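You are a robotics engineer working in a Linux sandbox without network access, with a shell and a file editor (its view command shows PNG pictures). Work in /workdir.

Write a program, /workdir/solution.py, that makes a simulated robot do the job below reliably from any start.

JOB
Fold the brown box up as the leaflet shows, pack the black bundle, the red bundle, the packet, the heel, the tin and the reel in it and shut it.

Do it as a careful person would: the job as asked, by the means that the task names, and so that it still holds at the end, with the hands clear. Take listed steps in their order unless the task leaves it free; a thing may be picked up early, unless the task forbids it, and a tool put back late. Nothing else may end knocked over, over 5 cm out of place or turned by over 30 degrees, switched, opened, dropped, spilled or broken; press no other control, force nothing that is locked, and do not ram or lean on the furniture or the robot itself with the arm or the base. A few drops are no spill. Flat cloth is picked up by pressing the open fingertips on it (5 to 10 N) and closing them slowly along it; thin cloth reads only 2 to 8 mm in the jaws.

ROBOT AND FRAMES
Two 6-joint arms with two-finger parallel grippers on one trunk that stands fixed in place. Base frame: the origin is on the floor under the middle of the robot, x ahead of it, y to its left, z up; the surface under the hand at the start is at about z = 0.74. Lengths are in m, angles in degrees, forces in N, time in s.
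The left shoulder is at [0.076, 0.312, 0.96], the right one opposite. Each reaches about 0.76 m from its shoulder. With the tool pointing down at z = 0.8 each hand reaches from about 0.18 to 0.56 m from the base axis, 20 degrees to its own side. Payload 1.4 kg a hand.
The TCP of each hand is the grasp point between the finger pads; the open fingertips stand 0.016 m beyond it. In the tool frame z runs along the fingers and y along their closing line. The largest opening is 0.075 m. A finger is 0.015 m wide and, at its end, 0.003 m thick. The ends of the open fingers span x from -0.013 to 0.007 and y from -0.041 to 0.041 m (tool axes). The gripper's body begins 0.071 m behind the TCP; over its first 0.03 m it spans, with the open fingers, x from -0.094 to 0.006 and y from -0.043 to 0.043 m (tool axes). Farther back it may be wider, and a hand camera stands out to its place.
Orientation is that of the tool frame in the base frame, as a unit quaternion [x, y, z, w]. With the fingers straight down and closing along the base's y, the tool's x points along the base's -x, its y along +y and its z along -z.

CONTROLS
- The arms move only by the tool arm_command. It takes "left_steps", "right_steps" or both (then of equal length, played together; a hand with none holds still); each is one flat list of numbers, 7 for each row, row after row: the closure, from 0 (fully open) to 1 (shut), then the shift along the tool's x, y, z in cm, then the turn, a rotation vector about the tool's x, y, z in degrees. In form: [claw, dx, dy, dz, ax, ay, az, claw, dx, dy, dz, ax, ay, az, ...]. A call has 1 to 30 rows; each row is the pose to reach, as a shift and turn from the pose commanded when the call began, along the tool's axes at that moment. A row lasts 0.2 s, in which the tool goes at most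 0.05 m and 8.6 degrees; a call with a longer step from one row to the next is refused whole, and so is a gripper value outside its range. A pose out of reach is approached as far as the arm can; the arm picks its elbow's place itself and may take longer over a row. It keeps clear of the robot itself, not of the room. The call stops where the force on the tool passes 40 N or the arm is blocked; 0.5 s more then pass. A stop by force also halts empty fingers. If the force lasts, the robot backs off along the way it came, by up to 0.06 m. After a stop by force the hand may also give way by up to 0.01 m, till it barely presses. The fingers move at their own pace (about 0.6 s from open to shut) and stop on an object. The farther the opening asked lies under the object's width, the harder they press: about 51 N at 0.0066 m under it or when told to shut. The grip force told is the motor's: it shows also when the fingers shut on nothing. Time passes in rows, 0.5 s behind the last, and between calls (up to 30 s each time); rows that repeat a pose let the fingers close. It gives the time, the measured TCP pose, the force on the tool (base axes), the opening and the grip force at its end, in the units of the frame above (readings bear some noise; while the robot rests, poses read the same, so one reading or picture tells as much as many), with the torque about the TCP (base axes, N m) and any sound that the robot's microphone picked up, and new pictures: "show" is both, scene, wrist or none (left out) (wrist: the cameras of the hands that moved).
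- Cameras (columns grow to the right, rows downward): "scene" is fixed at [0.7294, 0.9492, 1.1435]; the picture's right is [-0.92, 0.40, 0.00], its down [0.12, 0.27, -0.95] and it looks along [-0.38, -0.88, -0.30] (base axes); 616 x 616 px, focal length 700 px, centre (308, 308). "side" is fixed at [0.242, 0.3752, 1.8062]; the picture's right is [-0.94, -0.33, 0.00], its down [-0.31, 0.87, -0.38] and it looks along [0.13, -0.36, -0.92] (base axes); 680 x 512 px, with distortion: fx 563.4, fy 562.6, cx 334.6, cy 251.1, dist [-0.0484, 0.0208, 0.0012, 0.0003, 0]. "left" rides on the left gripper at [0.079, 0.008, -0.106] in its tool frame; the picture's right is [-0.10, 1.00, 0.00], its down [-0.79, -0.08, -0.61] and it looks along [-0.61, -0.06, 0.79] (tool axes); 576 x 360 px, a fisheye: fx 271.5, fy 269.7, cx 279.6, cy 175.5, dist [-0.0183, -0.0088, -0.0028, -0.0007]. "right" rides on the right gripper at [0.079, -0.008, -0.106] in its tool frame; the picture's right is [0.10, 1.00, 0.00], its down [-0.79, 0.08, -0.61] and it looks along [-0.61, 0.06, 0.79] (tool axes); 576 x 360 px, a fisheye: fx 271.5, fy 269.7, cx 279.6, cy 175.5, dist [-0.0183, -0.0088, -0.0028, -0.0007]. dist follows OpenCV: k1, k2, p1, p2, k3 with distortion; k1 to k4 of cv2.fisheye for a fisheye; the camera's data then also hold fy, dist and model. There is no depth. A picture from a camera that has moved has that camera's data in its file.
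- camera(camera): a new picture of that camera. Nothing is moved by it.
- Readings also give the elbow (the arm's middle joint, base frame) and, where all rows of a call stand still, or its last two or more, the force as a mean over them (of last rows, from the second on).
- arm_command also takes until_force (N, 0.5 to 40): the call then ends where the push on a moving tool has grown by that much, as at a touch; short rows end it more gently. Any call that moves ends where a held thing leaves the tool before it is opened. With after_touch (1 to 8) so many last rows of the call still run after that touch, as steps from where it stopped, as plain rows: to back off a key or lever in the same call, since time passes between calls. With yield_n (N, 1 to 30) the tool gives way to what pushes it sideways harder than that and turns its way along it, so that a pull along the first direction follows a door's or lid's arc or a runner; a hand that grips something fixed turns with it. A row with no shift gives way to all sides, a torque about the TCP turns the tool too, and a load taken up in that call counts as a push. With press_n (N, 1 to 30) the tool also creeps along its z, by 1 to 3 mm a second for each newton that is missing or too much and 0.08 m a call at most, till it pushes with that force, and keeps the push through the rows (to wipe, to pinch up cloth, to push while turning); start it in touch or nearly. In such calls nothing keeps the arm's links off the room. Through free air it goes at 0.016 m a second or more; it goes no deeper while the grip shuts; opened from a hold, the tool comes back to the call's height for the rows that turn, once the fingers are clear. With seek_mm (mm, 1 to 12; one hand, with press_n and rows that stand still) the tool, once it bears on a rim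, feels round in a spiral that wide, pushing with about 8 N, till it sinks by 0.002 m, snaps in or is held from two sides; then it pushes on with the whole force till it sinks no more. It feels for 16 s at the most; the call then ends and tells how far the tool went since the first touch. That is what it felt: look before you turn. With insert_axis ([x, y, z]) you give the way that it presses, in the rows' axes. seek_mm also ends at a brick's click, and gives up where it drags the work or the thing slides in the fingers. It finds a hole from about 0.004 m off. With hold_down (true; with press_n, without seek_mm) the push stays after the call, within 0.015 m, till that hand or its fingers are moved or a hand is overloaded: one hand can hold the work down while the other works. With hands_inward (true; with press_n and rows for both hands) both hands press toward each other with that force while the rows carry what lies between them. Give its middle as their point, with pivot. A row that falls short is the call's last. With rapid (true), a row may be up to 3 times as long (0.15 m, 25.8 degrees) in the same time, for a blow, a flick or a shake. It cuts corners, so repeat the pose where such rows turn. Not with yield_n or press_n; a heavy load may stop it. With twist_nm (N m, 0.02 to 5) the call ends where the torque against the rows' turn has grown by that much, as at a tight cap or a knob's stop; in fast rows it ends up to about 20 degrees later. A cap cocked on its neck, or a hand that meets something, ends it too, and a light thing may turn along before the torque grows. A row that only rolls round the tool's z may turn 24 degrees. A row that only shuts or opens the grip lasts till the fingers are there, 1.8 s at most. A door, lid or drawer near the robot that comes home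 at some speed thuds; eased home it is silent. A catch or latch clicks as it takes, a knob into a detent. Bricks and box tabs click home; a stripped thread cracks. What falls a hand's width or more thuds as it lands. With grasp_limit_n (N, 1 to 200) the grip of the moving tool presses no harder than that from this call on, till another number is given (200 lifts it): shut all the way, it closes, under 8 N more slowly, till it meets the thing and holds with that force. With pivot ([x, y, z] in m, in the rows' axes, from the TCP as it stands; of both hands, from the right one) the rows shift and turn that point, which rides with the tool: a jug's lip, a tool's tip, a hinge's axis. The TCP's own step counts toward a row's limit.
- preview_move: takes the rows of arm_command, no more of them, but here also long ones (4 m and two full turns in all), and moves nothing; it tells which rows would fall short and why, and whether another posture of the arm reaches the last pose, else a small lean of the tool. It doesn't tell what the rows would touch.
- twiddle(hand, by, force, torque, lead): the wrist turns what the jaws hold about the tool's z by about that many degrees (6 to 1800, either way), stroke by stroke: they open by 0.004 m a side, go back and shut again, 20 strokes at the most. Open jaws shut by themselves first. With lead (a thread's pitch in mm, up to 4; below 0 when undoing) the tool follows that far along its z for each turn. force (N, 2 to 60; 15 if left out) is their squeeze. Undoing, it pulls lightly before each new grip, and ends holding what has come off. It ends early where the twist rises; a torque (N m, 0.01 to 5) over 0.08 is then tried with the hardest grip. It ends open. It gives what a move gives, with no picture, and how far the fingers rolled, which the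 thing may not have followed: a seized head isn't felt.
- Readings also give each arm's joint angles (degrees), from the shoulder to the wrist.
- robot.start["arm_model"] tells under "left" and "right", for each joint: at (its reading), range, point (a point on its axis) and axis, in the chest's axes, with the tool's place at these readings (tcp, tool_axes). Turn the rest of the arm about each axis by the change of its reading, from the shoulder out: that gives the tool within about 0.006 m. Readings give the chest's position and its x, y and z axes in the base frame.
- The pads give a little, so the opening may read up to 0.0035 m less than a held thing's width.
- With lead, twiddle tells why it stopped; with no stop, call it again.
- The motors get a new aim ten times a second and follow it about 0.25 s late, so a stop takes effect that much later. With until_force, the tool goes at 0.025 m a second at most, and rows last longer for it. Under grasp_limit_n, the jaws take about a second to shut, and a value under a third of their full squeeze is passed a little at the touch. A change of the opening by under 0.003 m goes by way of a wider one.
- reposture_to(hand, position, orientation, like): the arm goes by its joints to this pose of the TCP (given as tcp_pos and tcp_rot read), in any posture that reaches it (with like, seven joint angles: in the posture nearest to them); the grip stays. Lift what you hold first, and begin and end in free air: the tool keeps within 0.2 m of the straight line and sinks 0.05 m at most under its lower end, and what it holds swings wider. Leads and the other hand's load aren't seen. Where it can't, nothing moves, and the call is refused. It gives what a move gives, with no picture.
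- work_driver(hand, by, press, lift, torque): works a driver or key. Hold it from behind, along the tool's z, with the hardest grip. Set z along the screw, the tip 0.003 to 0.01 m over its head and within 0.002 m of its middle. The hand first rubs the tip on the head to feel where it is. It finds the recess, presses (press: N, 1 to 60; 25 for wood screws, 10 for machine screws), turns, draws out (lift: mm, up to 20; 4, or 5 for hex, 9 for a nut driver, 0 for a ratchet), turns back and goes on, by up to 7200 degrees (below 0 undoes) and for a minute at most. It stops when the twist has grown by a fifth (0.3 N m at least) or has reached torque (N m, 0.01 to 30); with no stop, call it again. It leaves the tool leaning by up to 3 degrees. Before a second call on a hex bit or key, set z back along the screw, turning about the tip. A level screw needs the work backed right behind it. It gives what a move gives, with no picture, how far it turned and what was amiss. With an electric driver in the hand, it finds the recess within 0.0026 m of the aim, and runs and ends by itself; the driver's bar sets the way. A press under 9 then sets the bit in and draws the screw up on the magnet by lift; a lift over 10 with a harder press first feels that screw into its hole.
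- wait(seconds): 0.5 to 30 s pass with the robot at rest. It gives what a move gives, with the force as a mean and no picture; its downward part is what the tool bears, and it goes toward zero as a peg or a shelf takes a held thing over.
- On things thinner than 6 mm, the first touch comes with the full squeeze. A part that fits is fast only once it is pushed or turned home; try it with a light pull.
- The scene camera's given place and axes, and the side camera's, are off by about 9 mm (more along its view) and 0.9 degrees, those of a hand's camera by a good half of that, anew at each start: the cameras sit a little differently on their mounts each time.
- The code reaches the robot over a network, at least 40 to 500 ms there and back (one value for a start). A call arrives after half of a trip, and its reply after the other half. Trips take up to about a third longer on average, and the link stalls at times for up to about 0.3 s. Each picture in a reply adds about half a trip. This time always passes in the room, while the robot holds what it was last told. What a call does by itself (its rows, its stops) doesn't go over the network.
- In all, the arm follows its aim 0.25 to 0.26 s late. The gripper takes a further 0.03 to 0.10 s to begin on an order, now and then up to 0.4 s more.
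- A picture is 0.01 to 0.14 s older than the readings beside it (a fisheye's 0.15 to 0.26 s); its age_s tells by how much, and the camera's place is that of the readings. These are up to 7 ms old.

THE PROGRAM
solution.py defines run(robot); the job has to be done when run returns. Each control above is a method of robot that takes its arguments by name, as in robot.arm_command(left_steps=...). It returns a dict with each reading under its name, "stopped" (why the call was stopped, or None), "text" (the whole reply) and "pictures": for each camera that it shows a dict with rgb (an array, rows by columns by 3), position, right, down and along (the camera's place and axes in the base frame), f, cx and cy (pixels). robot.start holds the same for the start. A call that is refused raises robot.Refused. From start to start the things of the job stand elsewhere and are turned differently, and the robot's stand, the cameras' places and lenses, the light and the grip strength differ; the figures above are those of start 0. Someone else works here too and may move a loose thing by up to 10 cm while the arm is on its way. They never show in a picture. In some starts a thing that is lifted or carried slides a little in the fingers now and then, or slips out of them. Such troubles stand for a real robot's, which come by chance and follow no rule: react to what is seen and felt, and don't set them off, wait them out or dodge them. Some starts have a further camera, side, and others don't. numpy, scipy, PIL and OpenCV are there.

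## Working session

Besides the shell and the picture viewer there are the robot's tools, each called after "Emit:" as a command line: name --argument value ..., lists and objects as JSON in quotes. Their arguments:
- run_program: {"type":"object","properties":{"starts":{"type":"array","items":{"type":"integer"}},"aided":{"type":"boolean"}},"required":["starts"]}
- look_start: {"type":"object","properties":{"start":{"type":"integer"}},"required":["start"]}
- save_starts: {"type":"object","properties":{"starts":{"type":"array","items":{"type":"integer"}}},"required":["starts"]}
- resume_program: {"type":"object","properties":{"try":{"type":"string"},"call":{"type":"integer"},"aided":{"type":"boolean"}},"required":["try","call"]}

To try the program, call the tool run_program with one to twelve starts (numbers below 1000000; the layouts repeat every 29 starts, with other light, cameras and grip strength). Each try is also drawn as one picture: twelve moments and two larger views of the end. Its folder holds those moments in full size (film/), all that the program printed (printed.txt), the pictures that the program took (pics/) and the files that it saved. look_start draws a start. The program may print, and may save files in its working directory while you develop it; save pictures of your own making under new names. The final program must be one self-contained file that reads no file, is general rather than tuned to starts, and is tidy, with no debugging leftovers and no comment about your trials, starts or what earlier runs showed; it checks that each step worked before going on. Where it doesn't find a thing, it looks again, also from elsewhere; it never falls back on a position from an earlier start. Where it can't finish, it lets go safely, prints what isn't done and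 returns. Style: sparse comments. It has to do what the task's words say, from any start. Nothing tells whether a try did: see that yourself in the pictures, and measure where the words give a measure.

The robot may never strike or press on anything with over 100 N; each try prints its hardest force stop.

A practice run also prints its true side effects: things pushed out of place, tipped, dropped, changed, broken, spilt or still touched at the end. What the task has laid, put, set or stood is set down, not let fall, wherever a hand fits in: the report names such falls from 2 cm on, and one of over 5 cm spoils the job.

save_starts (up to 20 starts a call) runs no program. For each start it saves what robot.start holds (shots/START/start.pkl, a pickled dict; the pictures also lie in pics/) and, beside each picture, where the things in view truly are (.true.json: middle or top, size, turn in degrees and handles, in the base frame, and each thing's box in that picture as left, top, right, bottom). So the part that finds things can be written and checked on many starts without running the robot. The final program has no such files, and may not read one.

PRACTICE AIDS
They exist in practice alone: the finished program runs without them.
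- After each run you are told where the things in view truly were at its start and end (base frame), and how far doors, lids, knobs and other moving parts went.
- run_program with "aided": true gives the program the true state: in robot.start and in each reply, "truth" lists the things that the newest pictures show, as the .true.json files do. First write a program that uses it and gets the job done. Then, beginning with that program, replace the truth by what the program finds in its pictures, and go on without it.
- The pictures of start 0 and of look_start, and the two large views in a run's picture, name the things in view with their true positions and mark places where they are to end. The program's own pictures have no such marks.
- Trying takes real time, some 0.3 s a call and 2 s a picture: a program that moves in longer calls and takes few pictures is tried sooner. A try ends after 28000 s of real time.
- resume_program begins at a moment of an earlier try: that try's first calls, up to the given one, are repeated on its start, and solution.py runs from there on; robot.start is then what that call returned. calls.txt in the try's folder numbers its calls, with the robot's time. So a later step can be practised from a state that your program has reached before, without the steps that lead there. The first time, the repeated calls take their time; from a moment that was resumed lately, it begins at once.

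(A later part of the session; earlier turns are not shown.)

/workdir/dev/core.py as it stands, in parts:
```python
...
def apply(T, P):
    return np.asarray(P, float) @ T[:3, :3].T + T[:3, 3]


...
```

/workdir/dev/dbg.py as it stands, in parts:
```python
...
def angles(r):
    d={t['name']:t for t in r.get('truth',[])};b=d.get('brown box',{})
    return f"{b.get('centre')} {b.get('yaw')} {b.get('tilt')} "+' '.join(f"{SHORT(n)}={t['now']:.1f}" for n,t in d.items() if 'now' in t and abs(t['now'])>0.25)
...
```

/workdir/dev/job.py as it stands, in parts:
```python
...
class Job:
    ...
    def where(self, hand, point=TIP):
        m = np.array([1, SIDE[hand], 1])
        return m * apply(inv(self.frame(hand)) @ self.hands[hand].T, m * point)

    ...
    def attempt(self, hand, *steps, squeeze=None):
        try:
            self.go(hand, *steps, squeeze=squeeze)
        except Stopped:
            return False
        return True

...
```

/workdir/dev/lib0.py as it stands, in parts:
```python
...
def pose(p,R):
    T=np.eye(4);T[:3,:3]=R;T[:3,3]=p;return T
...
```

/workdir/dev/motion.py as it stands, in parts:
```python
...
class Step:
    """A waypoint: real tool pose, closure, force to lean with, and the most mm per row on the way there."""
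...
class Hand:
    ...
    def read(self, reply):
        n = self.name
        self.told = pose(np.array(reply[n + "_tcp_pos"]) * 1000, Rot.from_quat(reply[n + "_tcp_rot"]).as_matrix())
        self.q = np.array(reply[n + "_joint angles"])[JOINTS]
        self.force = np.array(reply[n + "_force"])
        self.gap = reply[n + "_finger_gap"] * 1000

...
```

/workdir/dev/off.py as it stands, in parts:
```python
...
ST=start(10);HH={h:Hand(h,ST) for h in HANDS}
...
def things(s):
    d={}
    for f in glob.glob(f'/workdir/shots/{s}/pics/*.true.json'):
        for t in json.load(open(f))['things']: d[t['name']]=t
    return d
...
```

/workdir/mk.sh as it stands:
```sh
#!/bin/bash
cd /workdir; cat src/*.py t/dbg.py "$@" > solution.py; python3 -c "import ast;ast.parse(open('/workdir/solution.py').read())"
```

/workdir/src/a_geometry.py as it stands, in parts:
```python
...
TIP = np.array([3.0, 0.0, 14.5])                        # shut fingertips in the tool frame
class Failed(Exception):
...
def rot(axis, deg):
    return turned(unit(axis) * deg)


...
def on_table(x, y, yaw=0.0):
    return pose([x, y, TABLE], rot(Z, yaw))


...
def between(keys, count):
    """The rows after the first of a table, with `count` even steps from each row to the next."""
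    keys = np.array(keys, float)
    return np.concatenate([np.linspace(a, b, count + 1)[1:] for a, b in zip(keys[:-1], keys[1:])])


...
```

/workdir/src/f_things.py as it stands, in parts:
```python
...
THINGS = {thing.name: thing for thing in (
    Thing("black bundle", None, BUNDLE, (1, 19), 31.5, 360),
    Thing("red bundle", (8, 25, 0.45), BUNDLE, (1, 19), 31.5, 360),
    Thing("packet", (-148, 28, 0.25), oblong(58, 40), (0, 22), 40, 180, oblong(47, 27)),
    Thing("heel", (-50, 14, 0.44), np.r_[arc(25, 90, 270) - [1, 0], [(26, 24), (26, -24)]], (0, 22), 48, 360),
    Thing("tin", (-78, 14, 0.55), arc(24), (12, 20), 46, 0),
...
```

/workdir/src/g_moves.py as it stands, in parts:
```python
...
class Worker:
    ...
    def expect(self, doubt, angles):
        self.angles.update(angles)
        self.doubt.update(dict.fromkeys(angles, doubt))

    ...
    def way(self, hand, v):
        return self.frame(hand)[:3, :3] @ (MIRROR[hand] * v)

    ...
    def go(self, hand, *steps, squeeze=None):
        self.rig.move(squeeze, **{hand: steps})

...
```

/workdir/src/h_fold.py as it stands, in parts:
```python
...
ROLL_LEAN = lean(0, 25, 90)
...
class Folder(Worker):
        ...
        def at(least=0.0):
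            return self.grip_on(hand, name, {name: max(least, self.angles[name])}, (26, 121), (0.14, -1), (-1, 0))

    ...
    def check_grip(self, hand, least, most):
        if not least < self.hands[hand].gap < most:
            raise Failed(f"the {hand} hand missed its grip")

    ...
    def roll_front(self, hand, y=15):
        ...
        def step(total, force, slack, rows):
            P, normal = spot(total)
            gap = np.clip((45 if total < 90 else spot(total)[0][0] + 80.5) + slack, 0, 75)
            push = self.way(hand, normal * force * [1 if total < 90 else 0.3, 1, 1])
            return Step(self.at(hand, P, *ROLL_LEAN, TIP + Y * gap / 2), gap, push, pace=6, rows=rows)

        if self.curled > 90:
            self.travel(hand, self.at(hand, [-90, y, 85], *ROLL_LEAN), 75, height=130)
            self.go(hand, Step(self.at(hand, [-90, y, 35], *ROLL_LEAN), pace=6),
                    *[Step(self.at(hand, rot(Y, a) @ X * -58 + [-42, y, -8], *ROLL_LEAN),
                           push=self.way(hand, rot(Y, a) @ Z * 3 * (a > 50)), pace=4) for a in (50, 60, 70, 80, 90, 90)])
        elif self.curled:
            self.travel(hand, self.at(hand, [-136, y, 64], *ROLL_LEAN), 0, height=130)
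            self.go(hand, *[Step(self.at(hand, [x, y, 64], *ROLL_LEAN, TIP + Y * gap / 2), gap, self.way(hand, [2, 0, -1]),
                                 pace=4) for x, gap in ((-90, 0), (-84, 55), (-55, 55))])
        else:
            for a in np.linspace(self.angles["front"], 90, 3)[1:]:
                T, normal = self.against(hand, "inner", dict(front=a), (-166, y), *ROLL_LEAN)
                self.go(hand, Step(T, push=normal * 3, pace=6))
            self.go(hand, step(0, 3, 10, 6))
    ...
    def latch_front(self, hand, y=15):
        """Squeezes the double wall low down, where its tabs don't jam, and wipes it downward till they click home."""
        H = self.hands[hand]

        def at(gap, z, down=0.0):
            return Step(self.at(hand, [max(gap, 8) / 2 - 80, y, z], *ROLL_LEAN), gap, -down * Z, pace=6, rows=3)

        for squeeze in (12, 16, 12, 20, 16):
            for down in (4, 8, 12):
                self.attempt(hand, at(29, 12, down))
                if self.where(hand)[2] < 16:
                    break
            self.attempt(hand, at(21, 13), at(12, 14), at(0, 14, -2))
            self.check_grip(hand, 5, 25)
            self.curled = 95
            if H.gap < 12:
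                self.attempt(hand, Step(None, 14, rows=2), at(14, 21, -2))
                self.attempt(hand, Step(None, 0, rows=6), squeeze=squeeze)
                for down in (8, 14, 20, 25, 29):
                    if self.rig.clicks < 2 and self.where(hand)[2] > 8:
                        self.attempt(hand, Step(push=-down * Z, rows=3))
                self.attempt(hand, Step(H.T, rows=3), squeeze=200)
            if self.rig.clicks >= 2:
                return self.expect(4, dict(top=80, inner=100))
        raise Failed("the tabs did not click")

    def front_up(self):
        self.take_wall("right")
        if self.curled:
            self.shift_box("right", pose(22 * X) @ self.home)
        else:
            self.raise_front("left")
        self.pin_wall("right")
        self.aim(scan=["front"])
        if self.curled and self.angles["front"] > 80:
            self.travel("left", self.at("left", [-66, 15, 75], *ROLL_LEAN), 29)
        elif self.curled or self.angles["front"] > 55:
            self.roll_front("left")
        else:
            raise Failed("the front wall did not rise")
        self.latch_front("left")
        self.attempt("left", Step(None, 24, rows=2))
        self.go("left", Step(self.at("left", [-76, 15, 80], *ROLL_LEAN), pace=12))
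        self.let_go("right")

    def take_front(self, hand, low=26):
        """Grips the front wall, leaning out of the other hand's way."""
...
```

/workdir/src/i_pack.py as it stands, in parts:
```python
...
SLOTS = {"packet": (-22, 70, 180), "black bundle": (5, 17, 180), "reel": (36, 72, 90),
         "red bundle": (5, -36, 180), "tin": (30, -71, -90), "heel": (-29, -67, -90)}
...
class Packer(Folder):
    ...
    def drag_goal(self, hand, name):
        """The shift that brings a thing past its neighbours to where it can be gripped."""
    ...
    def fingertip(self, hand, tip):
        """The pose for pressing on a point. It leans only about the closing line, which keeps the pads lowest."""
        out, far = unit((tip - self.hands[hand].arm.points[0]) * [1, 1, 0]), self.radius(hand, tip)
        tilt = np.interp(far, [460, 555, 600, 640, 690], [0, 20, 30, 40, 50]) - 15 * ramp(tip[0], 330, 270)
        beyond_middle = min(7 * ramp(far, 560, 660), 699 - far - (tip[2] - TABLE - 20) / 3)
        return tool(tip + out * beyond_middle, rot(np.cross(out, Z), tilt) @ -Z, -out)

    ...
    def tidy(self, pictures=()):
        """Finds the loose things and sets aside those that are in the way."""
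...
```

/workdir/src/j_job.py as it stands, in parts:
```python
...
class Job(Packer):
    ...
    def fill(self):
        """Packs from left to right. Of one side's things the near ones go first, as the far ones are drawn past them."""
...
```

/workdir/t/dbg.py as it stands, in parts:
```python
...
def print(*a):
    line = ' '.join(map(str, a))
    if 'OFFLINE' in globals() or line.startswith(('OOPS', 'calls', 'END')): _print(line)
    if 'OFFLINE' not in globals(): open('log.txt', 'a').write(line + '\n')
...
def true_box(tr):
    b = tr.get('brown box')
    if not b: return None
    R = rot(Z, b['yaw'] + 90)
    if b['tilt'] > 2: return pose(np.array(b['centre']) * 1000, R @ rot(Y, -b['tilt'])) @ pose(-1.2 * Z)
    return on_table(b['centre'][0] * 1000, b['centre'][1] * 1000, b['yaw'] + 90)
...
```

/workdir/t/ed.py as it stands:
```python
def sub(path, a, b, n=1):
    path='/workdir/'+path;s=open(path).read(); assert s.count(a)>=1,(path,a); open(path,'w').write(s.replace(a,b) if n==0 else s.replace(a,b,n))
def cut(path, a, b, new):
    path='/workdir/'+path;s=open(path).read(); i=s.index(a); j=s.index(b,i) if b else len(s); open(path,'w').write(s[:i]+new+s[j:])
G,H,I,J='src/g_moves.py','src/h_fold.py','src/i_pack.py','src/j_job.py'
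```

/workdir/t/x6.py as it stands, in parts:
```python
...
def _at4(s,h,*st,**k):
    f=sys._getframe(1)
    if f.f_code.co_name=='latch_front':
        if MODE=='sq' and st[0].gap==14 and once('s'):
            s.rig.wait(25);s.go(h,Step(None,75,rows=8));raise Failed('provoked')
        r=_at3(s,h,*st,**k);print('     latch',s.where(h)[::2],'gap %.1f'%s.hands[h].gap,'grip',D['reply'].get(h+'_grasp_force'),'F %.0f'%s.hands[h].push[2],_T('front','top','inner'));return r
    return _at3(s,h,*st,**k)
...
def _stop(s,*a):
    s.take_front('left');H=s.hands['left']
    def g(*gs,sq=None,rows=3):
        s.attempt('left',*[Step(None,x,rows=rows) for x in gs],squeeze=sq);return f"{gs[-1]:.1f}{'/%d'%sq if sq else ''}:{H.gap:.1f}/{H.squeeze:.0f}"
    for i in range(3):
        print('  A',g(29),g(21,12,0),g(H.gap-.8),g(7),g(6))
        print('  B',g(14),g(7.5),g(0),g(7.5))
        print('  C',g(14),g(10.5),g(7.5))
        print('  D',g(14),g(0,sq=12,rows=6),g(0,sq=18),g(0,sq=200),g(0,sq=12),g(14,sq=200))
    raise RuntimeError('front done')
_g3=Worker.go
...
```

```bash
cd /workdir
cat > /tmp/e.py <<'E'
exec(open('/workdir/t/ed.py').read())
cut(H,"""            self.go(hand, Step(self.at(hand, [-90, y, 35]""","        elif self.curled:","""            self.go(hand, Step(self.at(hand, [-90, y, 35], *ROLL_LEAN), pace=6), *[
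                Step(self.at(hand, rot(Y, a) @ X * -58 + [-79.5, y, -7], *ROLL_LEAN, TIP - Y * gap / 2), gap,
                     self.way(hand, rot(Y, a) @ Z * 3 * (a > 50)), pace=3)
                for a, gap in between([(50, 75), (90, 75), (90, 36)], 4)])
""")
cut(H,"""        for squeeze in (12, 16, 12, 20, 16):""","    def front_up",'''        for squeeze in (12, 16, 12, 20, 16, 12, 20):
            for down in (4, 8, 12):
                self.attempt(hand, at(29, 12, down))
                if self.where(hand)[2] < 16:
                    break
            self.attempt(hand, at(21, 14, -2), at(0, 15, -2))
            self.check_grip(hand, 5, 25)
            self.curled = 95
            self.attempt(hand, Step(rows=2), squeeze=squeeze)
            for down in (8, 14, 20, 26):
                if self.rig.clicks < 2 and H.gap < 12 and H.squeeze < squeeze + 7 and self.where(hand)[2] > 5:
                    self.attempt(hand, Step(push=-down * Z, rows=3))
            self.attempt(hand, Step(H.T, rows=3), squeeze=200)
            if self.rig.clicks >= 2:
                return self.expect(4, dict(top=80, inner=100))
        raise Failed("the tabs did not click")

''')
sub('t/x6.py',"st[0].gap==14 and","k.get('squeeze')==12 and")
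cut('t/x6.py',"    s.take_front('left')","    raise RuntimeError","")
E
python3 /tmp/e.py; ./mk.sh t/x4.py t/x6.py; python3 t/d3.py "[(355,-30)]"; grep -n -A6 "def between" src/a_geometry.py; cat t/off.py | head -40; ls shots | tr '\n' ' '
```

```text
FAILED close the lid does not stay shut
355 -30 {'r:shift_box<flap_in': (5, 5)}
97:def between(keys, count):
98-    """The rows after the first of a table, with `count` even steps from each row to the next."""
99-    keys = np.array(keys, float)
100-    return np.concatenate([np.linspace(a, b, count + 1)[1:] for a, b in zip(keys[:-1], keys[1:])])
101-
102-
103-def robust_step(residual, x, sigma, scale):
OFFLINE=1
import pickle,json,glob,sys
exec(''.join(open(f).read() for f in sorted(glob.glob('/workdir/src/*.py')))+open('/workdir/t/dbg.py').read())
from PIL import Image
from scipy.spatial import cKDTree
def start(s): return pickle.load(open(f'/workdir/shots/{s}/start.pkl','rb'))
ST=start(10);HH={h:Hand(h,ST) for h in HANDS}
def things(s):
    d={}
    for f in glob.glob(f'/workdir/shots/{s}/pics/*.true.json'):
        for t in json.load(open(f))['things']: d[t['name']]=t
    return d
def shots(run):
    d=glob.glob(f'/workdir/runs/{run}')[0];out=[]
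    SS=pickle.load(open(d+'/shots.pkl','rb'));F=sorted((f for f in glob.glob(d+'/pics/*.png') if f.endswith(('left.png','right.png'))),key=lambda f:int(f.split('/')[-1].split('_')[0]))
    for s,f in zip(SS,F[-len(SS):]):
        assert s['hand'] in f.split('/')[-1]
        p=Picture(dict(s['data'],rgb=np.array(Image.open(f).convert('RGB'))))
        p.told=p.T;p.__dict__.update({k:v for k,v in s.items() if k not in('told','data')});p.tcp=s['told'];out.append(p)
    return out
def _grid(lo,hi,d=6):
    return np.stack(np.meshgrid(*[np.linspace(a,b,max(2,int((b-a)/d)+1)) for a,b in zip(lo,hi)]),-1).reshape(-1,3)
def _cyl(a,b,r,d=8):
    u=unit(b-a);v=unit(np.cross(u,[.3,.5,.8]));w=np.cross(u,v);t=np.linspace(0,1,int(np.linalg.norm(b-a)/d)+2);ph=np.linspace(0,2*np.pi,int(6.3*r/d)+4)
    return (a+t[:,None,None]*(b-a)+r*(np.cos(ph)[:,None]*v+np.sin(ph)[:,None]*w)).reshape(-1,3)
_F=[]
for z in np.r_[15,12,np.arange(9,-70,-4)]:
    xl=np.interp(-z,[-15,-9.5,2,22,43,55,60,70],[-3,-8,-17,-30,-50,-75,-94,-94]);t=np.interp(-z,[-15,-12,0,12,20,50,70],[2,3.1,5.3,7.4,10.5,23,25])
    for x in np.linspace(7,xl,max(2,int((7-xl)/4))): _F+=[(x,0,z),(x,t*np.interp(x,[-94,7],[.5,1]),z)]
_F=np.array(_F)
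def cloud(h,T,gap,q=None):
    arm=HH[h].arm;q,room=arm.solve(T,q);_,P,A=arm.chain(q)
    F=_F+[0,gap/2,0];F=np.r_[F,F*[1,-1,1]]
    C={'tip':F[F[:,2]>-10],'finger':F[F[:,2]<=-10],'body':np.r_[_grid([-94,-43,-95],[6,43,-71],8),_cyl(np.array([-44,0,-95.]),np.array([-44,0,-205.]),31)],
       'cam':np.r_[_grid([78,-20,-138],[108,20,-104]),_cyl(np.array([-14,0,-131.]),np.array([80,0,-127.]),5)]}
    C={k:apply(T,v) for k,v in C.items()}
    c=apply(T,[-44,0,-172.]);out=A[4]*np.sign(A[4]@(P[4]-c))
    C['wrist']=np.r_[_cyl(c+out*35,c+out*100,36),_cyl(P[3]-A[3]*35,P[3]+A[3]*35,35),_cyl(P[3],P[2],30,14)]
    return C,q,room
def panel_dist(P,B,angles):
0 1 10 11 12 13 14 15 16 17 18 19 2 20 21 22 23 24 25 26 27 28 3 4 5 6 7 8 9 
```

```bash
cd /workdir && cat t/d2.py | head -50; cat t/moved.py | head -30
```

```text
exec(open('/workdir/t/off.py').read())
import inspect
class _R:
    class Refused(Exception): pass
    start=ST
def _send(self,rows,*a):
    for n in rows[0]:
        H=self.hands[n];H.sent=rows[-1][n][0];H.q=H.aim;H.gap=max(2,75*(1-H.claw))
Rig.send=_send;Rig.call=Rig.picture=Worker.look=Folder.check_grip=lambda s,*a,**k:None
_at=Worker.attempt
def fake(s,h,*a,**k):
    r=_at(s,h,*a,**k)
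    if a[0].gap==39: s.hands[h].gap=42
    return r
Worker.attempt=fake
_rows=Hand.rows;W={}
def rows(s,step):
    f=[x.function for x in inspect.stack(0)[3:8] if x.function not in('go','move','attempt','<module>','<listcomp>','fake','both')];k=s.name[0]+':'+'<'.join(f[:2])
    try: o=_rows(s,step)
    except Failed: W[k]=(-99,0);s.aim=s.aim;return [(s.sent,s.claw)]
    m=np.minimum(s.aim-s.arm.low,s.arm.high-s.aim);m[1]+=10
    if m.min()<W.get(k,(6,))[0]: W[k]=(int(m.min()),int(m.argmin()))
    return o
Hand.rows=rows
for hx,hy in eval(sys.argv[1]):
    W.clear();j=Folder(_R());j.box=j.home=on_table(hx,hy);j.rig.clicks=2;j.park()
    for f,a in [(j.side_up,('left',)),(j.side_up,('right',)),(j.ears_in,('right',)),(j.ears_in,('left',)),(j.front_up,()),(j.wing_in,('right',)),(j.wing_in,('left',)),(j.flap_in,())]:
        try: f(*a)
        except Failed as e: print('FAILED',f.__name__,e)
        j.park()
    print(hx,hy,{k:v for k,v in W.items() if 'park' not in k})
import pickle,glob,sys,re,numpy as np
for d in sorted(glob.glob('/workdir/runs/'+sys.argv[1])):
    try: S=pickle.load(open(d+'/shots.pkl','rb'))
    except Exception: continue
    log=open(d+'/log.txt').read();acts=[(int(a),b) for a,b in re.findall(r'^#(\d+) (?:!! )?((?:drag|pick) \w+ [a-z ]+?|slide_blank|take_front|carry|back_up|raise_front) ',log,re.M)]
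    acts=[(int(l.split()[0][1:]),l) for l in log.split('\n') if re.match(r'#\d+ (!! )?(drag|pick|slide_blank|take_front|carry|back_up|raise_front|take_edge)',l)]
    last={}
    for s in S:
        for n,t in s['truth'].items():
            if 'now' in t or 'centre' not in t or 'inside' in n: continue
            p=np.array(t['centre'])*1000
            if n in last:
                c,q=last[n];dist=np.linalg.norm((p-q)[:2])
                mine=[l for k,l in acts if c-14<=k<=s['call']+30 and (n in l or n=='brown box' and not re.search('drag|pick',l))]
                if dist>15 and not mine and not (abs(q[1])<125 and q[0]<500 and n!='brown box' and c>400): print(d[-11:],n,c,s['call'],q.round(),p.round())
            last[n]=(s['call'],p)
```

View /workdir/runs/093_start6306/film.png

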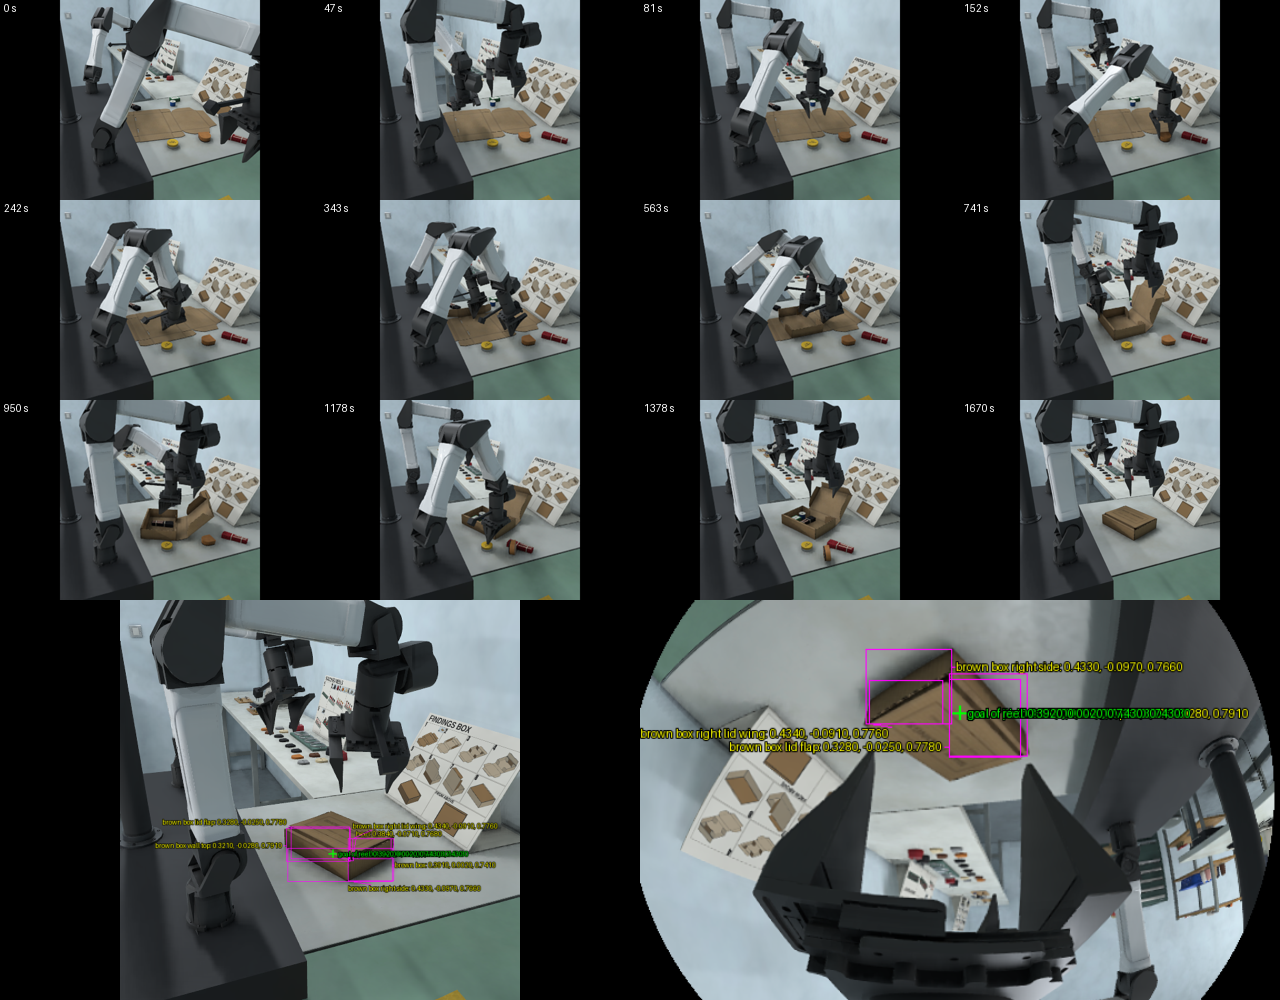

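```bash
cd /workdir && cat > t/d4.py <<'E'
# plans only: tidy + fill order with true places
exec(open('/workdir/t/off.py').read())
class _R:
    class Refused(Exception): pass
    start=ST
nop=lambda s,*a,**k:None
Worker.look=Worker.park=Packer.find=nop;Worker.survey=lambda *a:[]
def stand(s,T,*a): s.box=T
Job.stand=stand
def drag(s,h,n):
    T=s.places[n];sh=s.drag_goal(h,n);th=THINGS[n]
    w=np.ptp(apply(T,th.body)@s.fingertip(h,T[:3,3])[:3,1])
    room=s.room(n,apply(T,th.body)+np.linspace(.2,1,17)[:,None,None]*sh).min()
    O.append(f"[{n[:4]} {'G' if w<63 else 'F'}{np.linalg.norm(sh):.0f} r{room:.0f}]");s.places[n]=pose(sh)@T
Packer.drag=drag
Packer.pick=lambda s,h,n,o:4
def sd(s,h,n,t,he,over,sl):
    T=t(h);O.append(f"{n[:3]}>{T[0,3]:.0f},{T[1,3]:.0f}" if over<70 else n[:1].upper());return T
Packer.set_down=sd
Packer.glance=lambda *a:True
for k in eval(sys.argv[1]):
    O=[];t=things(k);j=Job(_R());j.box=true_box(t)
    j.edge=apply(j.box,[(-181,100,0),(-181,-100,0),(-135,145,0),(-135,-145,0)])[:,0].min()
    ys=[t[n]['centre'][1]*1000 for n in SLOTS if n in t];j.middle=25*np.sign(max(ys)+min(ys))
    j.home=on_table(np.clip(j.edge+95,355,362),np.clip(j.middle,-30,30))
    j.places={n:on_table(*np.array(t[n]['centre'][:2])*1000,t[n]['yaw']+90*('bundle' in n)) if n in t else None for n in SLOTS}
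    j.tidy();j.box=j.home;j.tidy();O.append('|');j.angles['front']=90
    try: j.fill()
    except Failed as e: O.append(str(e))
    print(k,*O)
E
python3 t/d4.py "range(29)"
```

```text
0 bla>370,290 | B P [reel G141 r196] R [red  G123 r10] R T [heel G65 r130] H
1 [reel G44 r60] ree>280,247 red>330,-290 bla>370,275 | R B P R H [tin G159 r121] T
2 ree>490,297 | B R [pack F187 r166] P R T [heel G122 r131] H
3 ree>490,234 | B R [pack G80 r211] P R T [heel G152 r122] H
4 tin>440,-191 | P [reel G56 r32] R [blac F85 r180] B [red  F32 r66] R T [heel G139 r140] H
5 bla>377,240 hee>307,-220 | B [reel G28 r56] R [pack G146 r180] P R H [tin G114 r121] T
6 bla>290,198 tin>350,-297 | B P R [red  F140 r23] R T H
7 [reel G64 r42] ree>280,247 pac>450,191 [blac F230 r-16] bla>520,247 | R P B R H [tin G158 r173] T
8 ree>292,297 red>302,-198 bla>412,290 | R B [pack G141 r201] P R T [heel G64 r83] H
9 bla>300,198 | B P [reel G103 r89] R R T [heel G126 r140] H
10 | B P [reel G55 r163] R R [tin G80 r62] T [heel G170 r121] H
11 bla>459,262 | B [reel G39 r162] R [pack G230 r154] P R [heel G56 r128] H [tin G230 r130] T
12 pac>450,198 | B P [reel G160 r127] R R [heel G57 r64] H [tin G160 r163] T
13 tin>310,-170 hee>490,-198 | B R [pack G40 r191] P [red  F165 r-11] R T H
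14 bla>300,198 [pack F62 r21] pac>510,184 | B P [reel G187 r127] R [red  F150 r-10] R T H
15 red>300,-248 | R B [pack G156 r168] P R [tin G26 r90] T [heel G147 r162] H
16 hee>360,-247 | B [pack F36 r57] P [reel G112 r164] R R H T
17 ree>490,240 hee>510,-241 | B R [pack F109 r177] P R T H
18 bla>430,276 red>410,-240 | R B [pack F101 r147] P R T [heel G150 r82] H
19 [blac F52 r37] bla>260,198 ree>490,212 | B R [pack G93 r120] P R [tin G51 r36] T [heel G102 r119] H
20 [blac F61 r42] bla>260,198 ree>510,191 pac>430,240 | B P R [red  F145 r5] R T H
21 [blac F71 r24] bla>300,240 ree>490,205 | B R [pack F133 r156] P R T [heel G115 r119] H
22 bla>280,198 red>300,-283 ree>480,254 | B R [pack G49 r112] P R T [heel G150 r172] H
23 bla>301,198 ree>481,177 [pack G196 r-15] pac>411,247 | B P R R [heel G98 r139] H [tin G161 r174] T
24 red>300,-198 [heel G186 r-16] hee>470,-240 | B P [reel G107 r218] R R H [tin G39 r80] T
25 [blac F44 r38] bla>260,212 ree>320,254 pac>480,184 | B R P R H [tin G34 r151] T
26 tin>440,-255 | B R [pack F118 r162] P R T [heel G76 r150] H
27 bla>448,226 | B [reel G61 r49] R [pack F106 r155] P R T [heel G129 r114] H
28 ree>280,247 [blac F19 r39] bla>400,240 red>390,-290 | R B P R [tin G33 r47] T [heel G131 r120] H
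```

View /workdir/runs/093_start9325/film.png

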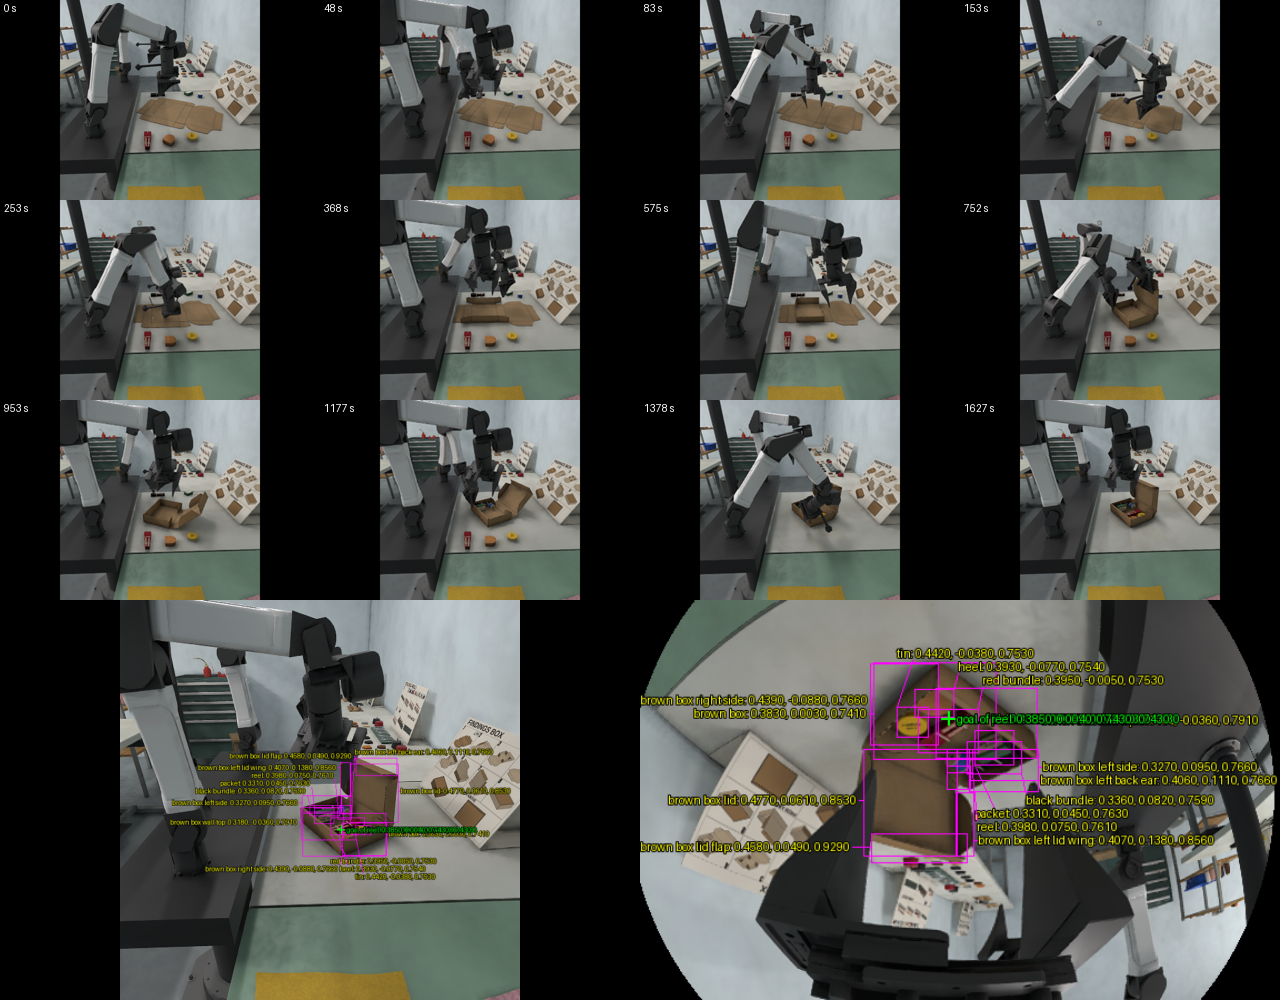

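```bash
cd /workdir && ls runs/093_start9325 runs/093_start9325/film | head -30; grep -n "grasp_limit" runs/093_start9325/calls.txt | cut -c1-60 | head -50; grep -h "RECOVER\|DROPPED" runs/09[0-4]*/log.txt runs/08[89]*/log.txt | grep -i "set_down\|pick\|drag" | cut -c1-170
```

```text
runs/093_start9325:
calls.txt
film.png
printed.txt
solution.py
  RECOVER 99 the right hand missed its grip ['bring', 'set_down', 'check_grip']
  RECOVER 582 the right hand missed its grip ['bring', 'set_down', 'check_grip']
  RECOVER 568 stopped in row 11 (right hand): the force on the tool passed its limit at 40 N (the readin ['pick', '_go3', 'go', 'move', 'play', 'halt']
  RECOVER 574 the heel stands on something ['bring', 'set_down']
  RECOVER 593 stopped in row 6 (right hand): the arm was blocked (hand on something outside); the comman ['drag', '_go3', 'go', 'move', 'play', 'halt']
  RECOVER 583 stopped in row 8 (right hand): the force on the tool passed its limit at 40 N (the reading ['bring', 'pick', 'go', 'move', 'play', 'halt']
  RECOVER 516 the right hand missed its grip ['bring', 'drag', 'check_grip']
  RECOVER 414 the left hand missed its grip ['bring', 'set_down', 'check_grip']
  RECOVER 440 the left hand missed its grip ['bring', 'set_down', 'check_grip']
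  RECOVER 533 stopped in row 4 (right hand): the force on the tool passed its limit at 40 N (the reading ['drag', '_go3', 'go', 'move', 'play', 'halt']
  RECOVER 556 stopped in row 4 (right hand): the force on the tool passed its limit at 40 N (the reading ['drag', '_go3', 'go', 'move', 'play', 'halt']
  RECOVER 577 stopped in row 6 (right hand): the arm was blocked (hand on something outside); the comman ['drag', '_go3', 'go', 'move', 'play', 'halt']
  RECOVER 597 stopped in row 6 (right hand): the arm was blocked (hand on something outside); the comman ['drag', '_go3', 'go', 'move', 'play', 'halt']
  RECOVER 617 stopped in row 6 (right hand): the arm was blocked (hand on something outside); the comman ['drag', '_go3', 'go', 'move', 'play', 'halt']
  RECOVER 637 stopped in row 6 (right hand): the force on the tool passed its limit at 40 N (the reading ['drag', '_go3', 'go', 'move', 'play', 'halt']
  RECOVER 719 stopped in row 1 (right hand): the arm was blocked (hand on something outside); the comman ['drag', '_go3', 'go', 'move', 'play', 'halt']
  RECOVER 739 stopped in row 6 (right hand): the arm was blocked (hand on something outside); the comman ['drag', '_go3', 'go', 'move', 'play', 'halt']
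  RECOVER 759 stopped in row 6 (right hand): the arm was blocked; the commanded pose is now the measured ['drag', '_go3', 'go', 'move', 'play', 'halt']
  RECOVER 432 the left hand missed its grip ['bring', 'set_down', 'check_grip']
  RECOVER 481 the left hand missed its grip ['bring', 'set_down', 'check_grip']
  RECOVER 630 the packet stands on something ['bring', 'set_down']
  RECOVER 746 the right hand missed its grip ['bring', 'set_down', 'check_grip']
  RECOVER 391 the left hand missed its grip ['bring', 'set_down', 'check_grip']
  RECOVER 515 the right hand missed its grip ['bring', 'set_down', 'check_grip']
  RECOVER 564 the right hand missed its grip ['bring', 'set_down', 'check_grip']ls: cannot access 'runs/093_start9325/film': No such file or directory
```

```bash
cd /workdir && sed -n 400,402p runs/093_start9325/calls.txt | cut -c1-200; python3 - <<'E'
import re
for r in ('093_start9325','094_start9325'):
    s=''
    for l in open(f'/workdir/runs/{r}/calls.txt'):
        m=re.search(r'([\d.]+) ?s',l)
        s+= 'c' if 'camera' in l else 'W' if 'wait' in l else 'R' if 'repost' in l else '!' if 'stop' in l else '.'
    i=[m.start() for m in re.finditer('W',s)];print(r,len(s),i);print(s[370:])
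E
for f in $(grep -l "RECOVER.*missed its grip.*set_down" runs/09[0-4]*/log.txt runs/08[89]*/log.txt); do echo $f; grep -B1 -A12 "RECOVER.*missed its grip.*set_down" $f | grep "STOP\|SOUND\|packed\|pick\|RECOV" | cut -c1-150; done
```

```text
400 860.2 s camera
401 863.3 s arm_command
402 865.2 s arm_command
093_start9325 875 [146, 186, 215, 244, 356, 382, 406]
c.cc..cc....W.........cc.cc.cc..cc..W.........cc.cc.cc.....cc.c.............cc.cc.cc.cc.c.c.c.......cc.............cc.cc.cc.cc.c.c.c.c.c.......c.......cc.............cc.cc.cc.cc.cc.cc.....cc.c.......cc....ccc.c.......cc...ccc.c.......cc...ccc.cccc..cc...................cc.cc.cc......cc...........cc..cccc.cc.cc.....cc..cc...................cc.cc.cc......cc...........cc..cccc..cc...................cc.cc.cc......cc...........cc..cccc.cc.cc.....cc..cc...................cc.cc.cc......cc...........cc..cc..
094_start9325 666 [148, 232, 261, 290, 379, 404, 428, 659, 661]
..cc.....W.........cc.cc.cc..cc...W.........cc.cc.cc..cc..W.........cc.cc.cc.....cc.c.......cc...ccc.c.......c.c.......cc...ccc.c.......c.c.......cc...ccc..cc.cc.....cc.c.......cc....ccc.c.......cc...ccc.c.c.......cc...ccc.cccc..cc...................cc.cc.cc.cc......cc...........cc.......W.W.ccc
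runs/090_start5/log.txt
  RECOVER 99 the right hand missed its grip ['bring', 'set_down', 'check_grip']
   STOP 100 ['left'] stopped in row 1 (right hand): the held thing left the tool; the commanded pose  [333. 238. 253.]
#126 pick right heel g74.9/49.3 (436,3) y2 t0 
runs/091_start31/log.txt
  RECOVER 582 the right hand missed its grip ['bring', 'set_down', 'check_grip']
#608 pick right heel g74.7/21.4 (391,1) y25 t0 
  packed heel in_box True seen [-48. -68.   0.] true (array([-37., -78.,  27.]), 85)
runs/088_start14/log.txt
  RECOVER 414 the left hand missed its grip ['bring', 'set_down', 'check_grip']
#434 pick left packet g39.6/74.5 (354,-17) y-25 t0 
  packed packet in_box True seen [-20.  67.   0.] true (array([-24.,  67.,  14.]), 0)
#452 pick left black bundle g32.4/74.5 (357,-10) y-26 t0 
  packed black bundle in_box True seen [ 5. 24.  0.] true (array([ 3., 26., 13.]), 0)
runs/088_start19/log.txt
  RECOVER 440 the left hand missed its grip ['bring', 'set_down', 'check_grip']
runs/089_start8/log.txt
  RECOVER 432 the left hand missed its grip ['bring', 'set_down', 'check_grip']
#462 pick left black bundle g33.9/74.5 (346,-3) y-24 t0 
  packed black bundle in_box True seen [ 1. 24.  0.] true (array([-1., 25., 13.]), 0)
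#479 pick left reel g32.7/74.5 (346,-3) y-24 t0 
  RECOVER 481 the left hand missed its grip ['bring', 'set_down', 'check_grip']
#501 pick left reel g60.9/74.5 (346,-3) y-24 t0 
#532 pick left reel g60.5/74.5 (344,-1) y-24 t0 
#536 pick left reel g60.5/74.5 (344,-1) y-24 t0 
#556 pick left reel g61.3/74.5 (344,-1) y-24 t0 
#570 pick left reel g61.1/74.5 (344,-1) y-24 t0 
#601 pick left reel g61.1/74.5 (344,-1) y-24 t0 
  packed reel in_box True seen [-12.  59.   0.] true (array([-27.,  79.,  20.]), 90)
#619 pick left packet g39.6/74.5 (344,-1) y-24 t0 
  RECOVER 746 the right hand missed its grip ['bring', 'set_down', 'check_grip']
#776 pick right heel g74.7/23.4 (387,18) y29 t0 
  packed heel in_box True seen [-10. -69.   0.] true (array([-12., -73.,  28.]), 85)
#821 pick left packet g63.2/74.7 (345,0) y-22 t0 
runs/089_start9/log.txt
  RECOVER 391 the left hand missed its grip ['bring', 'set_down', 'check_grip']
#409 pick left packet g67.9/74.5 (355,-17) y-24 t0 
#430 pick left packet g68.5/74.5 (355,-17) y-24 t0 
#442 pick left packet g68.1/74.5 (355,-17) y-24 t0 
#448 pick left packet g67.6/74.5 (355,-17) y-24 t0 
  packed packet in_box True seen [-9. 70.  0.] true (array([-20.,  87.,  23.]), 90)
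#456 pick left black bundle g32.2/74.5 (355,-17) y-24 t0 
  RECOVER 515 the right hand missed its grip ['bring', 'set_down', 'check_grip']
#545 pick right red bundle g74.7/29.8 (398,-6) y26 t0 
  packed red bundle in_box True seen [-11. -17.   0.] true (array([-16., -20.,  13.]), 0)
#562 pick right tin g74.7/46.2 (398,-6) y26 t0 
  RECOVER 564 the right hand missed its grip ['bring', 'set_down', 'check_grip']
#592 pick right tin g74.7/47.9 (399,-6) y26 t0 
  packed tin in_box True seen [ 24. -62.  -0.] true (array([ 22., -63.,  13.]), 0)
#617 pick right heel g74.7/74.9 (399,-7) y26 t0 
```

```bash
cd /workdir && ls runs/089_start9 runs/091_start31; cat t/g.sh; . t/g.sh; g 089_start9 "3(8[6-9]|9[01])" left; g 091_start31 "5(7[6-9]|8[0-2])" right; g 090_start5 "9[3-9]" right
```

```text
runs/089_start9:
a.pkl
calls.txt
film.png
h.pkl
log.txt
p.pkl
printed.txt
replies.txt
shots.pkl
solution.py

runs/091_start31:
a.pkl
calls.txt
film.png
h.pkl
log.txt
p.pkl
printed.txt
replies.txt
shots.pkl
solution.py
g () 
{ 
    grep -E "^#($2) " runs/$1/replies.txt | python3 -c "
import sys,re
for l in sys.stdin:
    g=lambda k:(re.search(k+r': ([^|]*)',l) or [0,''])[1].strip()
    h='$3'
    print(l.split()[0],g('time_s'),g(h+'_tcp_pos'),g(h+'_force'),'gap',g(h+'_finger_gap'),g(h+'_grasp_force'),(re.search('(stopped[^|]{0,170}|heard[^|]*)',l) or [''])[0])
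"
}
#386 906.7 [0.4792, 0.1787, 0.7615] [2.8, -0.2, 0.7] gap 0.0397 31.8 
#387 907.8 [0.4792, 0.179, 0.7737] [0.0, -0.5, -1.4] gap 0.0397 32.2 
#388 909.0 [0.4793, 0.1785, 0.7963] [0.4, 0.1, -2.2] gap 0.0397 31.6 
#389 910.7 [0.4813, 0.1817, 0.8357] [0.1, 0.7, -2.0] gap 0.0397 32.3 
#390 913.0 [0.3583, 0.053, 0.8256] [0.3, -0.4, -0.3] gap 0.0397 32.0 
#391 918.1 [0.375, 0.0846, 0.8264] [2.6, -1.6, -0.3] gap 0.0 31.0 
#576 1249.6 [0.5068, -0.233, 0.7554] [0.4, 0.7, 6.8] gap 0.0749 0.0 
#577 1253.3 [0.513, -0.2352, 0.7633] [-0.1, 0.0, 0.2] gap 0.0496 33.6 
#578 1254.7 [0.5073, -0.2328, 0.772] [0.3, 0.7, -1.9] gap 0.0496 33.6 
#579 1256.1 [0.5086, -0.2345, 0.7964] [0.3, 0.2, -0.8] gap 0.0496 33.6 
#580 1257.8 [0.5076, -0.2333, 0.834] [-0.8, 0.3, -0.5] gap 0.0496 33.0 
#581 1260.0 [0.4371, -0.1064, 0.8468] [-0.8, -2.9, 1.2] gap 0.0139 0.2 stopped in row 8 (right hand): the held thing left the tool; the commanded pose is now the measured one

#582 1261.3 [0.3898, -0.0677, 0.8224] [0.0, -0.5, 0.3] gap 0.0 0.0 
#93 153.6 [0.395, -0.1972, 0.7578] [-0.6, 0.1, 6.0] gap 0.0749 0.0 
#94 156.8 [0.3986, -0.1974, 0.7635] [0.5, -0.2, 0.8] gap 0.0492 31.1 
#95 158.1 [0.3974, -0.1952, 0.7798] [-0.9, 1.0, -1.7] gap 0.0492 31.3 
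#96 159.2 [0.3988, -0.1975, 0.8026] [-0.1, -0.8, -0.8] gap 0.0492 31.8 
#97 160.1 [0.3973, -0.196, 0.8105] [0.3, -0.9, -1.0] gap 0.0492 31.2 
#98 162.3 [0.3017, -0.22, 0.7938] [-0.2, -0.7, -0.4] gap 0.0492 31.3 
#99 165.2 [0.3042, -0.2167, 0.7783] [-1.6, 1.4, 21.4] gap 0.0 9.9 
```

```bash
cd /workdir && cp -r src keep/src_096 && head -24 src/a_geometry.py && sed -n '/^def relook/,$p' t/off.py | head -30; grep -n -A8 "^def depth_in\|^def pose\|^def mirrored" src/*.py | cut -d- -f3- | head -40; sed -n '/def develop/,/^$/p' src/b_camera.py
```

```text
"""Folds the flat card blank into a box, packs six things in it and shuts it.

Lengths are in mm, angles in degrees, forces in N. The box frame has its origin under the middle of the bottom,
x toward the lid and y to the left. Moves are written for the left hand and mirrored for the right one.
"""
import re
import time
from contextlib import suppress

import cv2
import numpy as np
from scipy.spatial.transform import Rotation

X, Y, Z = np.eye(3)
HANDS = ("left", "right")
OTHER = {"left": "right", "right": "left"}
SIDE = {"left": 1, "right": -1}
MIRROR = {"left": np.array([1, 1, 1]), "right": np.array([1, -1, 1])}
TABLE = 740.0
TIP = np.array([3.0, 0.0, 14.5])                        # shut fingertips in the tool frame


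class Failed(Exception):
    pass
def relook(run,call,**over):
    P=_SC.get(run) or _SC.setdefault(run,shots(run));n0=[p for p in P if p.call==call][0].look[0];Q=[p for p in P if getattr(p,'look',[None])[0]==n0]
    for p in Q:
        m,e,w=p.cal[p.hand];p.tip=apply(p.T@inv(m),TIP);p.develop(w,m)
    j=Worker.__new__(Worker);j.box,j.angles,j.doubt=Q[0].look[1][0],dict(Q[0].look[1][1]),dict(Q[0].look[1][2]);it={p.hand:p for p in Q};j.picture=it.get
    s=_look(j,*it,**{**Q[0].look[2],**over});tr={}
    for p in Q: tr.update(p.truth)
    s.true={KEY(n):t['now'] for n,t in tr.items() if 'now' in t};s.prior=Q[0].look[1];s.j=j;return s
src/a_geometry.py:50:def pose(p=(0, 0, 0), R=np.eye(3)):
    T = np.eye(4)
    T[:3, :3], T[:3, 3] = R, p
    return T


def nudge(x):
    return pose(x[:3], turned(x[3:6]))


src/d_box.py:5:def mirrored(half):
    return half + [(x, -y) for x, y in half[::-1]]


PANELS = {
    "bottom": (None, None, None, mirrored([(-79, 106.5), (79, 106.5)])),
    "front": ("bottom", (-79, 0), Y, mirrored([(-128.2, 107), (-79, 107)])),
    "top": ("front", (-128.2, 0), Y, mirrored([(-134.8, 103), (-128.2, 103)])),
    "inner": ("top", (-134.8, 0), Y, mirrored([(-181.4, 100.4), (-134.8, 103)])),

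src/d_box.py:41:def depth_in(outline, P):
    """How far points lie inside a convex, clockwise outline."""
    O = np.array(outline, float)
    E = unit(np.roll(O, -1, 0) - O)
    return (E[:, 1] * (P[..., None, 0] - O[:, 0]) - E[:, 0] * (P[..., None, 1] - O[:, 1])).min(-1)


def finger_points():
    """The skin of the shut fingers in the tool frame."""
    def develop(self, white, mount):
        """Adds the white-balanced colour, the brightness, how card-like each pixel is and where the gripper isn't."""
        tint, self.light = colours(self.rgb)
        tint = (tint - white).astype(np.float32)
        self.hue, self.saturation = np.degrees(np.arctan2(tint[..., 1], tint[..., 0])), np.linalg.norm(tint, axis=-1)
        brown, stray = tint @ CARD / (CARD @ CARD), np.abs(tint @ unit(CARD[::-1] * [1, -1]))
        self.card = (ramp(brown, 0.2, 0.9) * ramp(brown, 2.1, 1.7) * ramp(stray, 0.13, 0.07)).astype(np.float32)
        hidden = np.zeros(self.light.shape, np.uint8)
        for s in (1, -1):
            for part in zip(FINGER_SHADOW[:-1], FINGER_SHADOW[1:]):
                P = [(x, s * (self.gap / 2 + y), z) for z, back, half in part for x, y in ((7, 0), (7, half), (back, 0))]
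                cv2.fillConvexPoly(hidden, cv2.convexHull(np.int32(self.project(P, mount))), 1)
        cv2.fillPoly(hidden, [np.int32(self.project(BODY_SHADOW, mount))], 1)
        rows, columns = np.indices(hidden.shape)
        self.free = (self.inside(np.stack([columns, rows], -1)) & (cv2.dilate(hidden, np.ones((7, 7))) == 0)
                     ).astype(np.float32)
```

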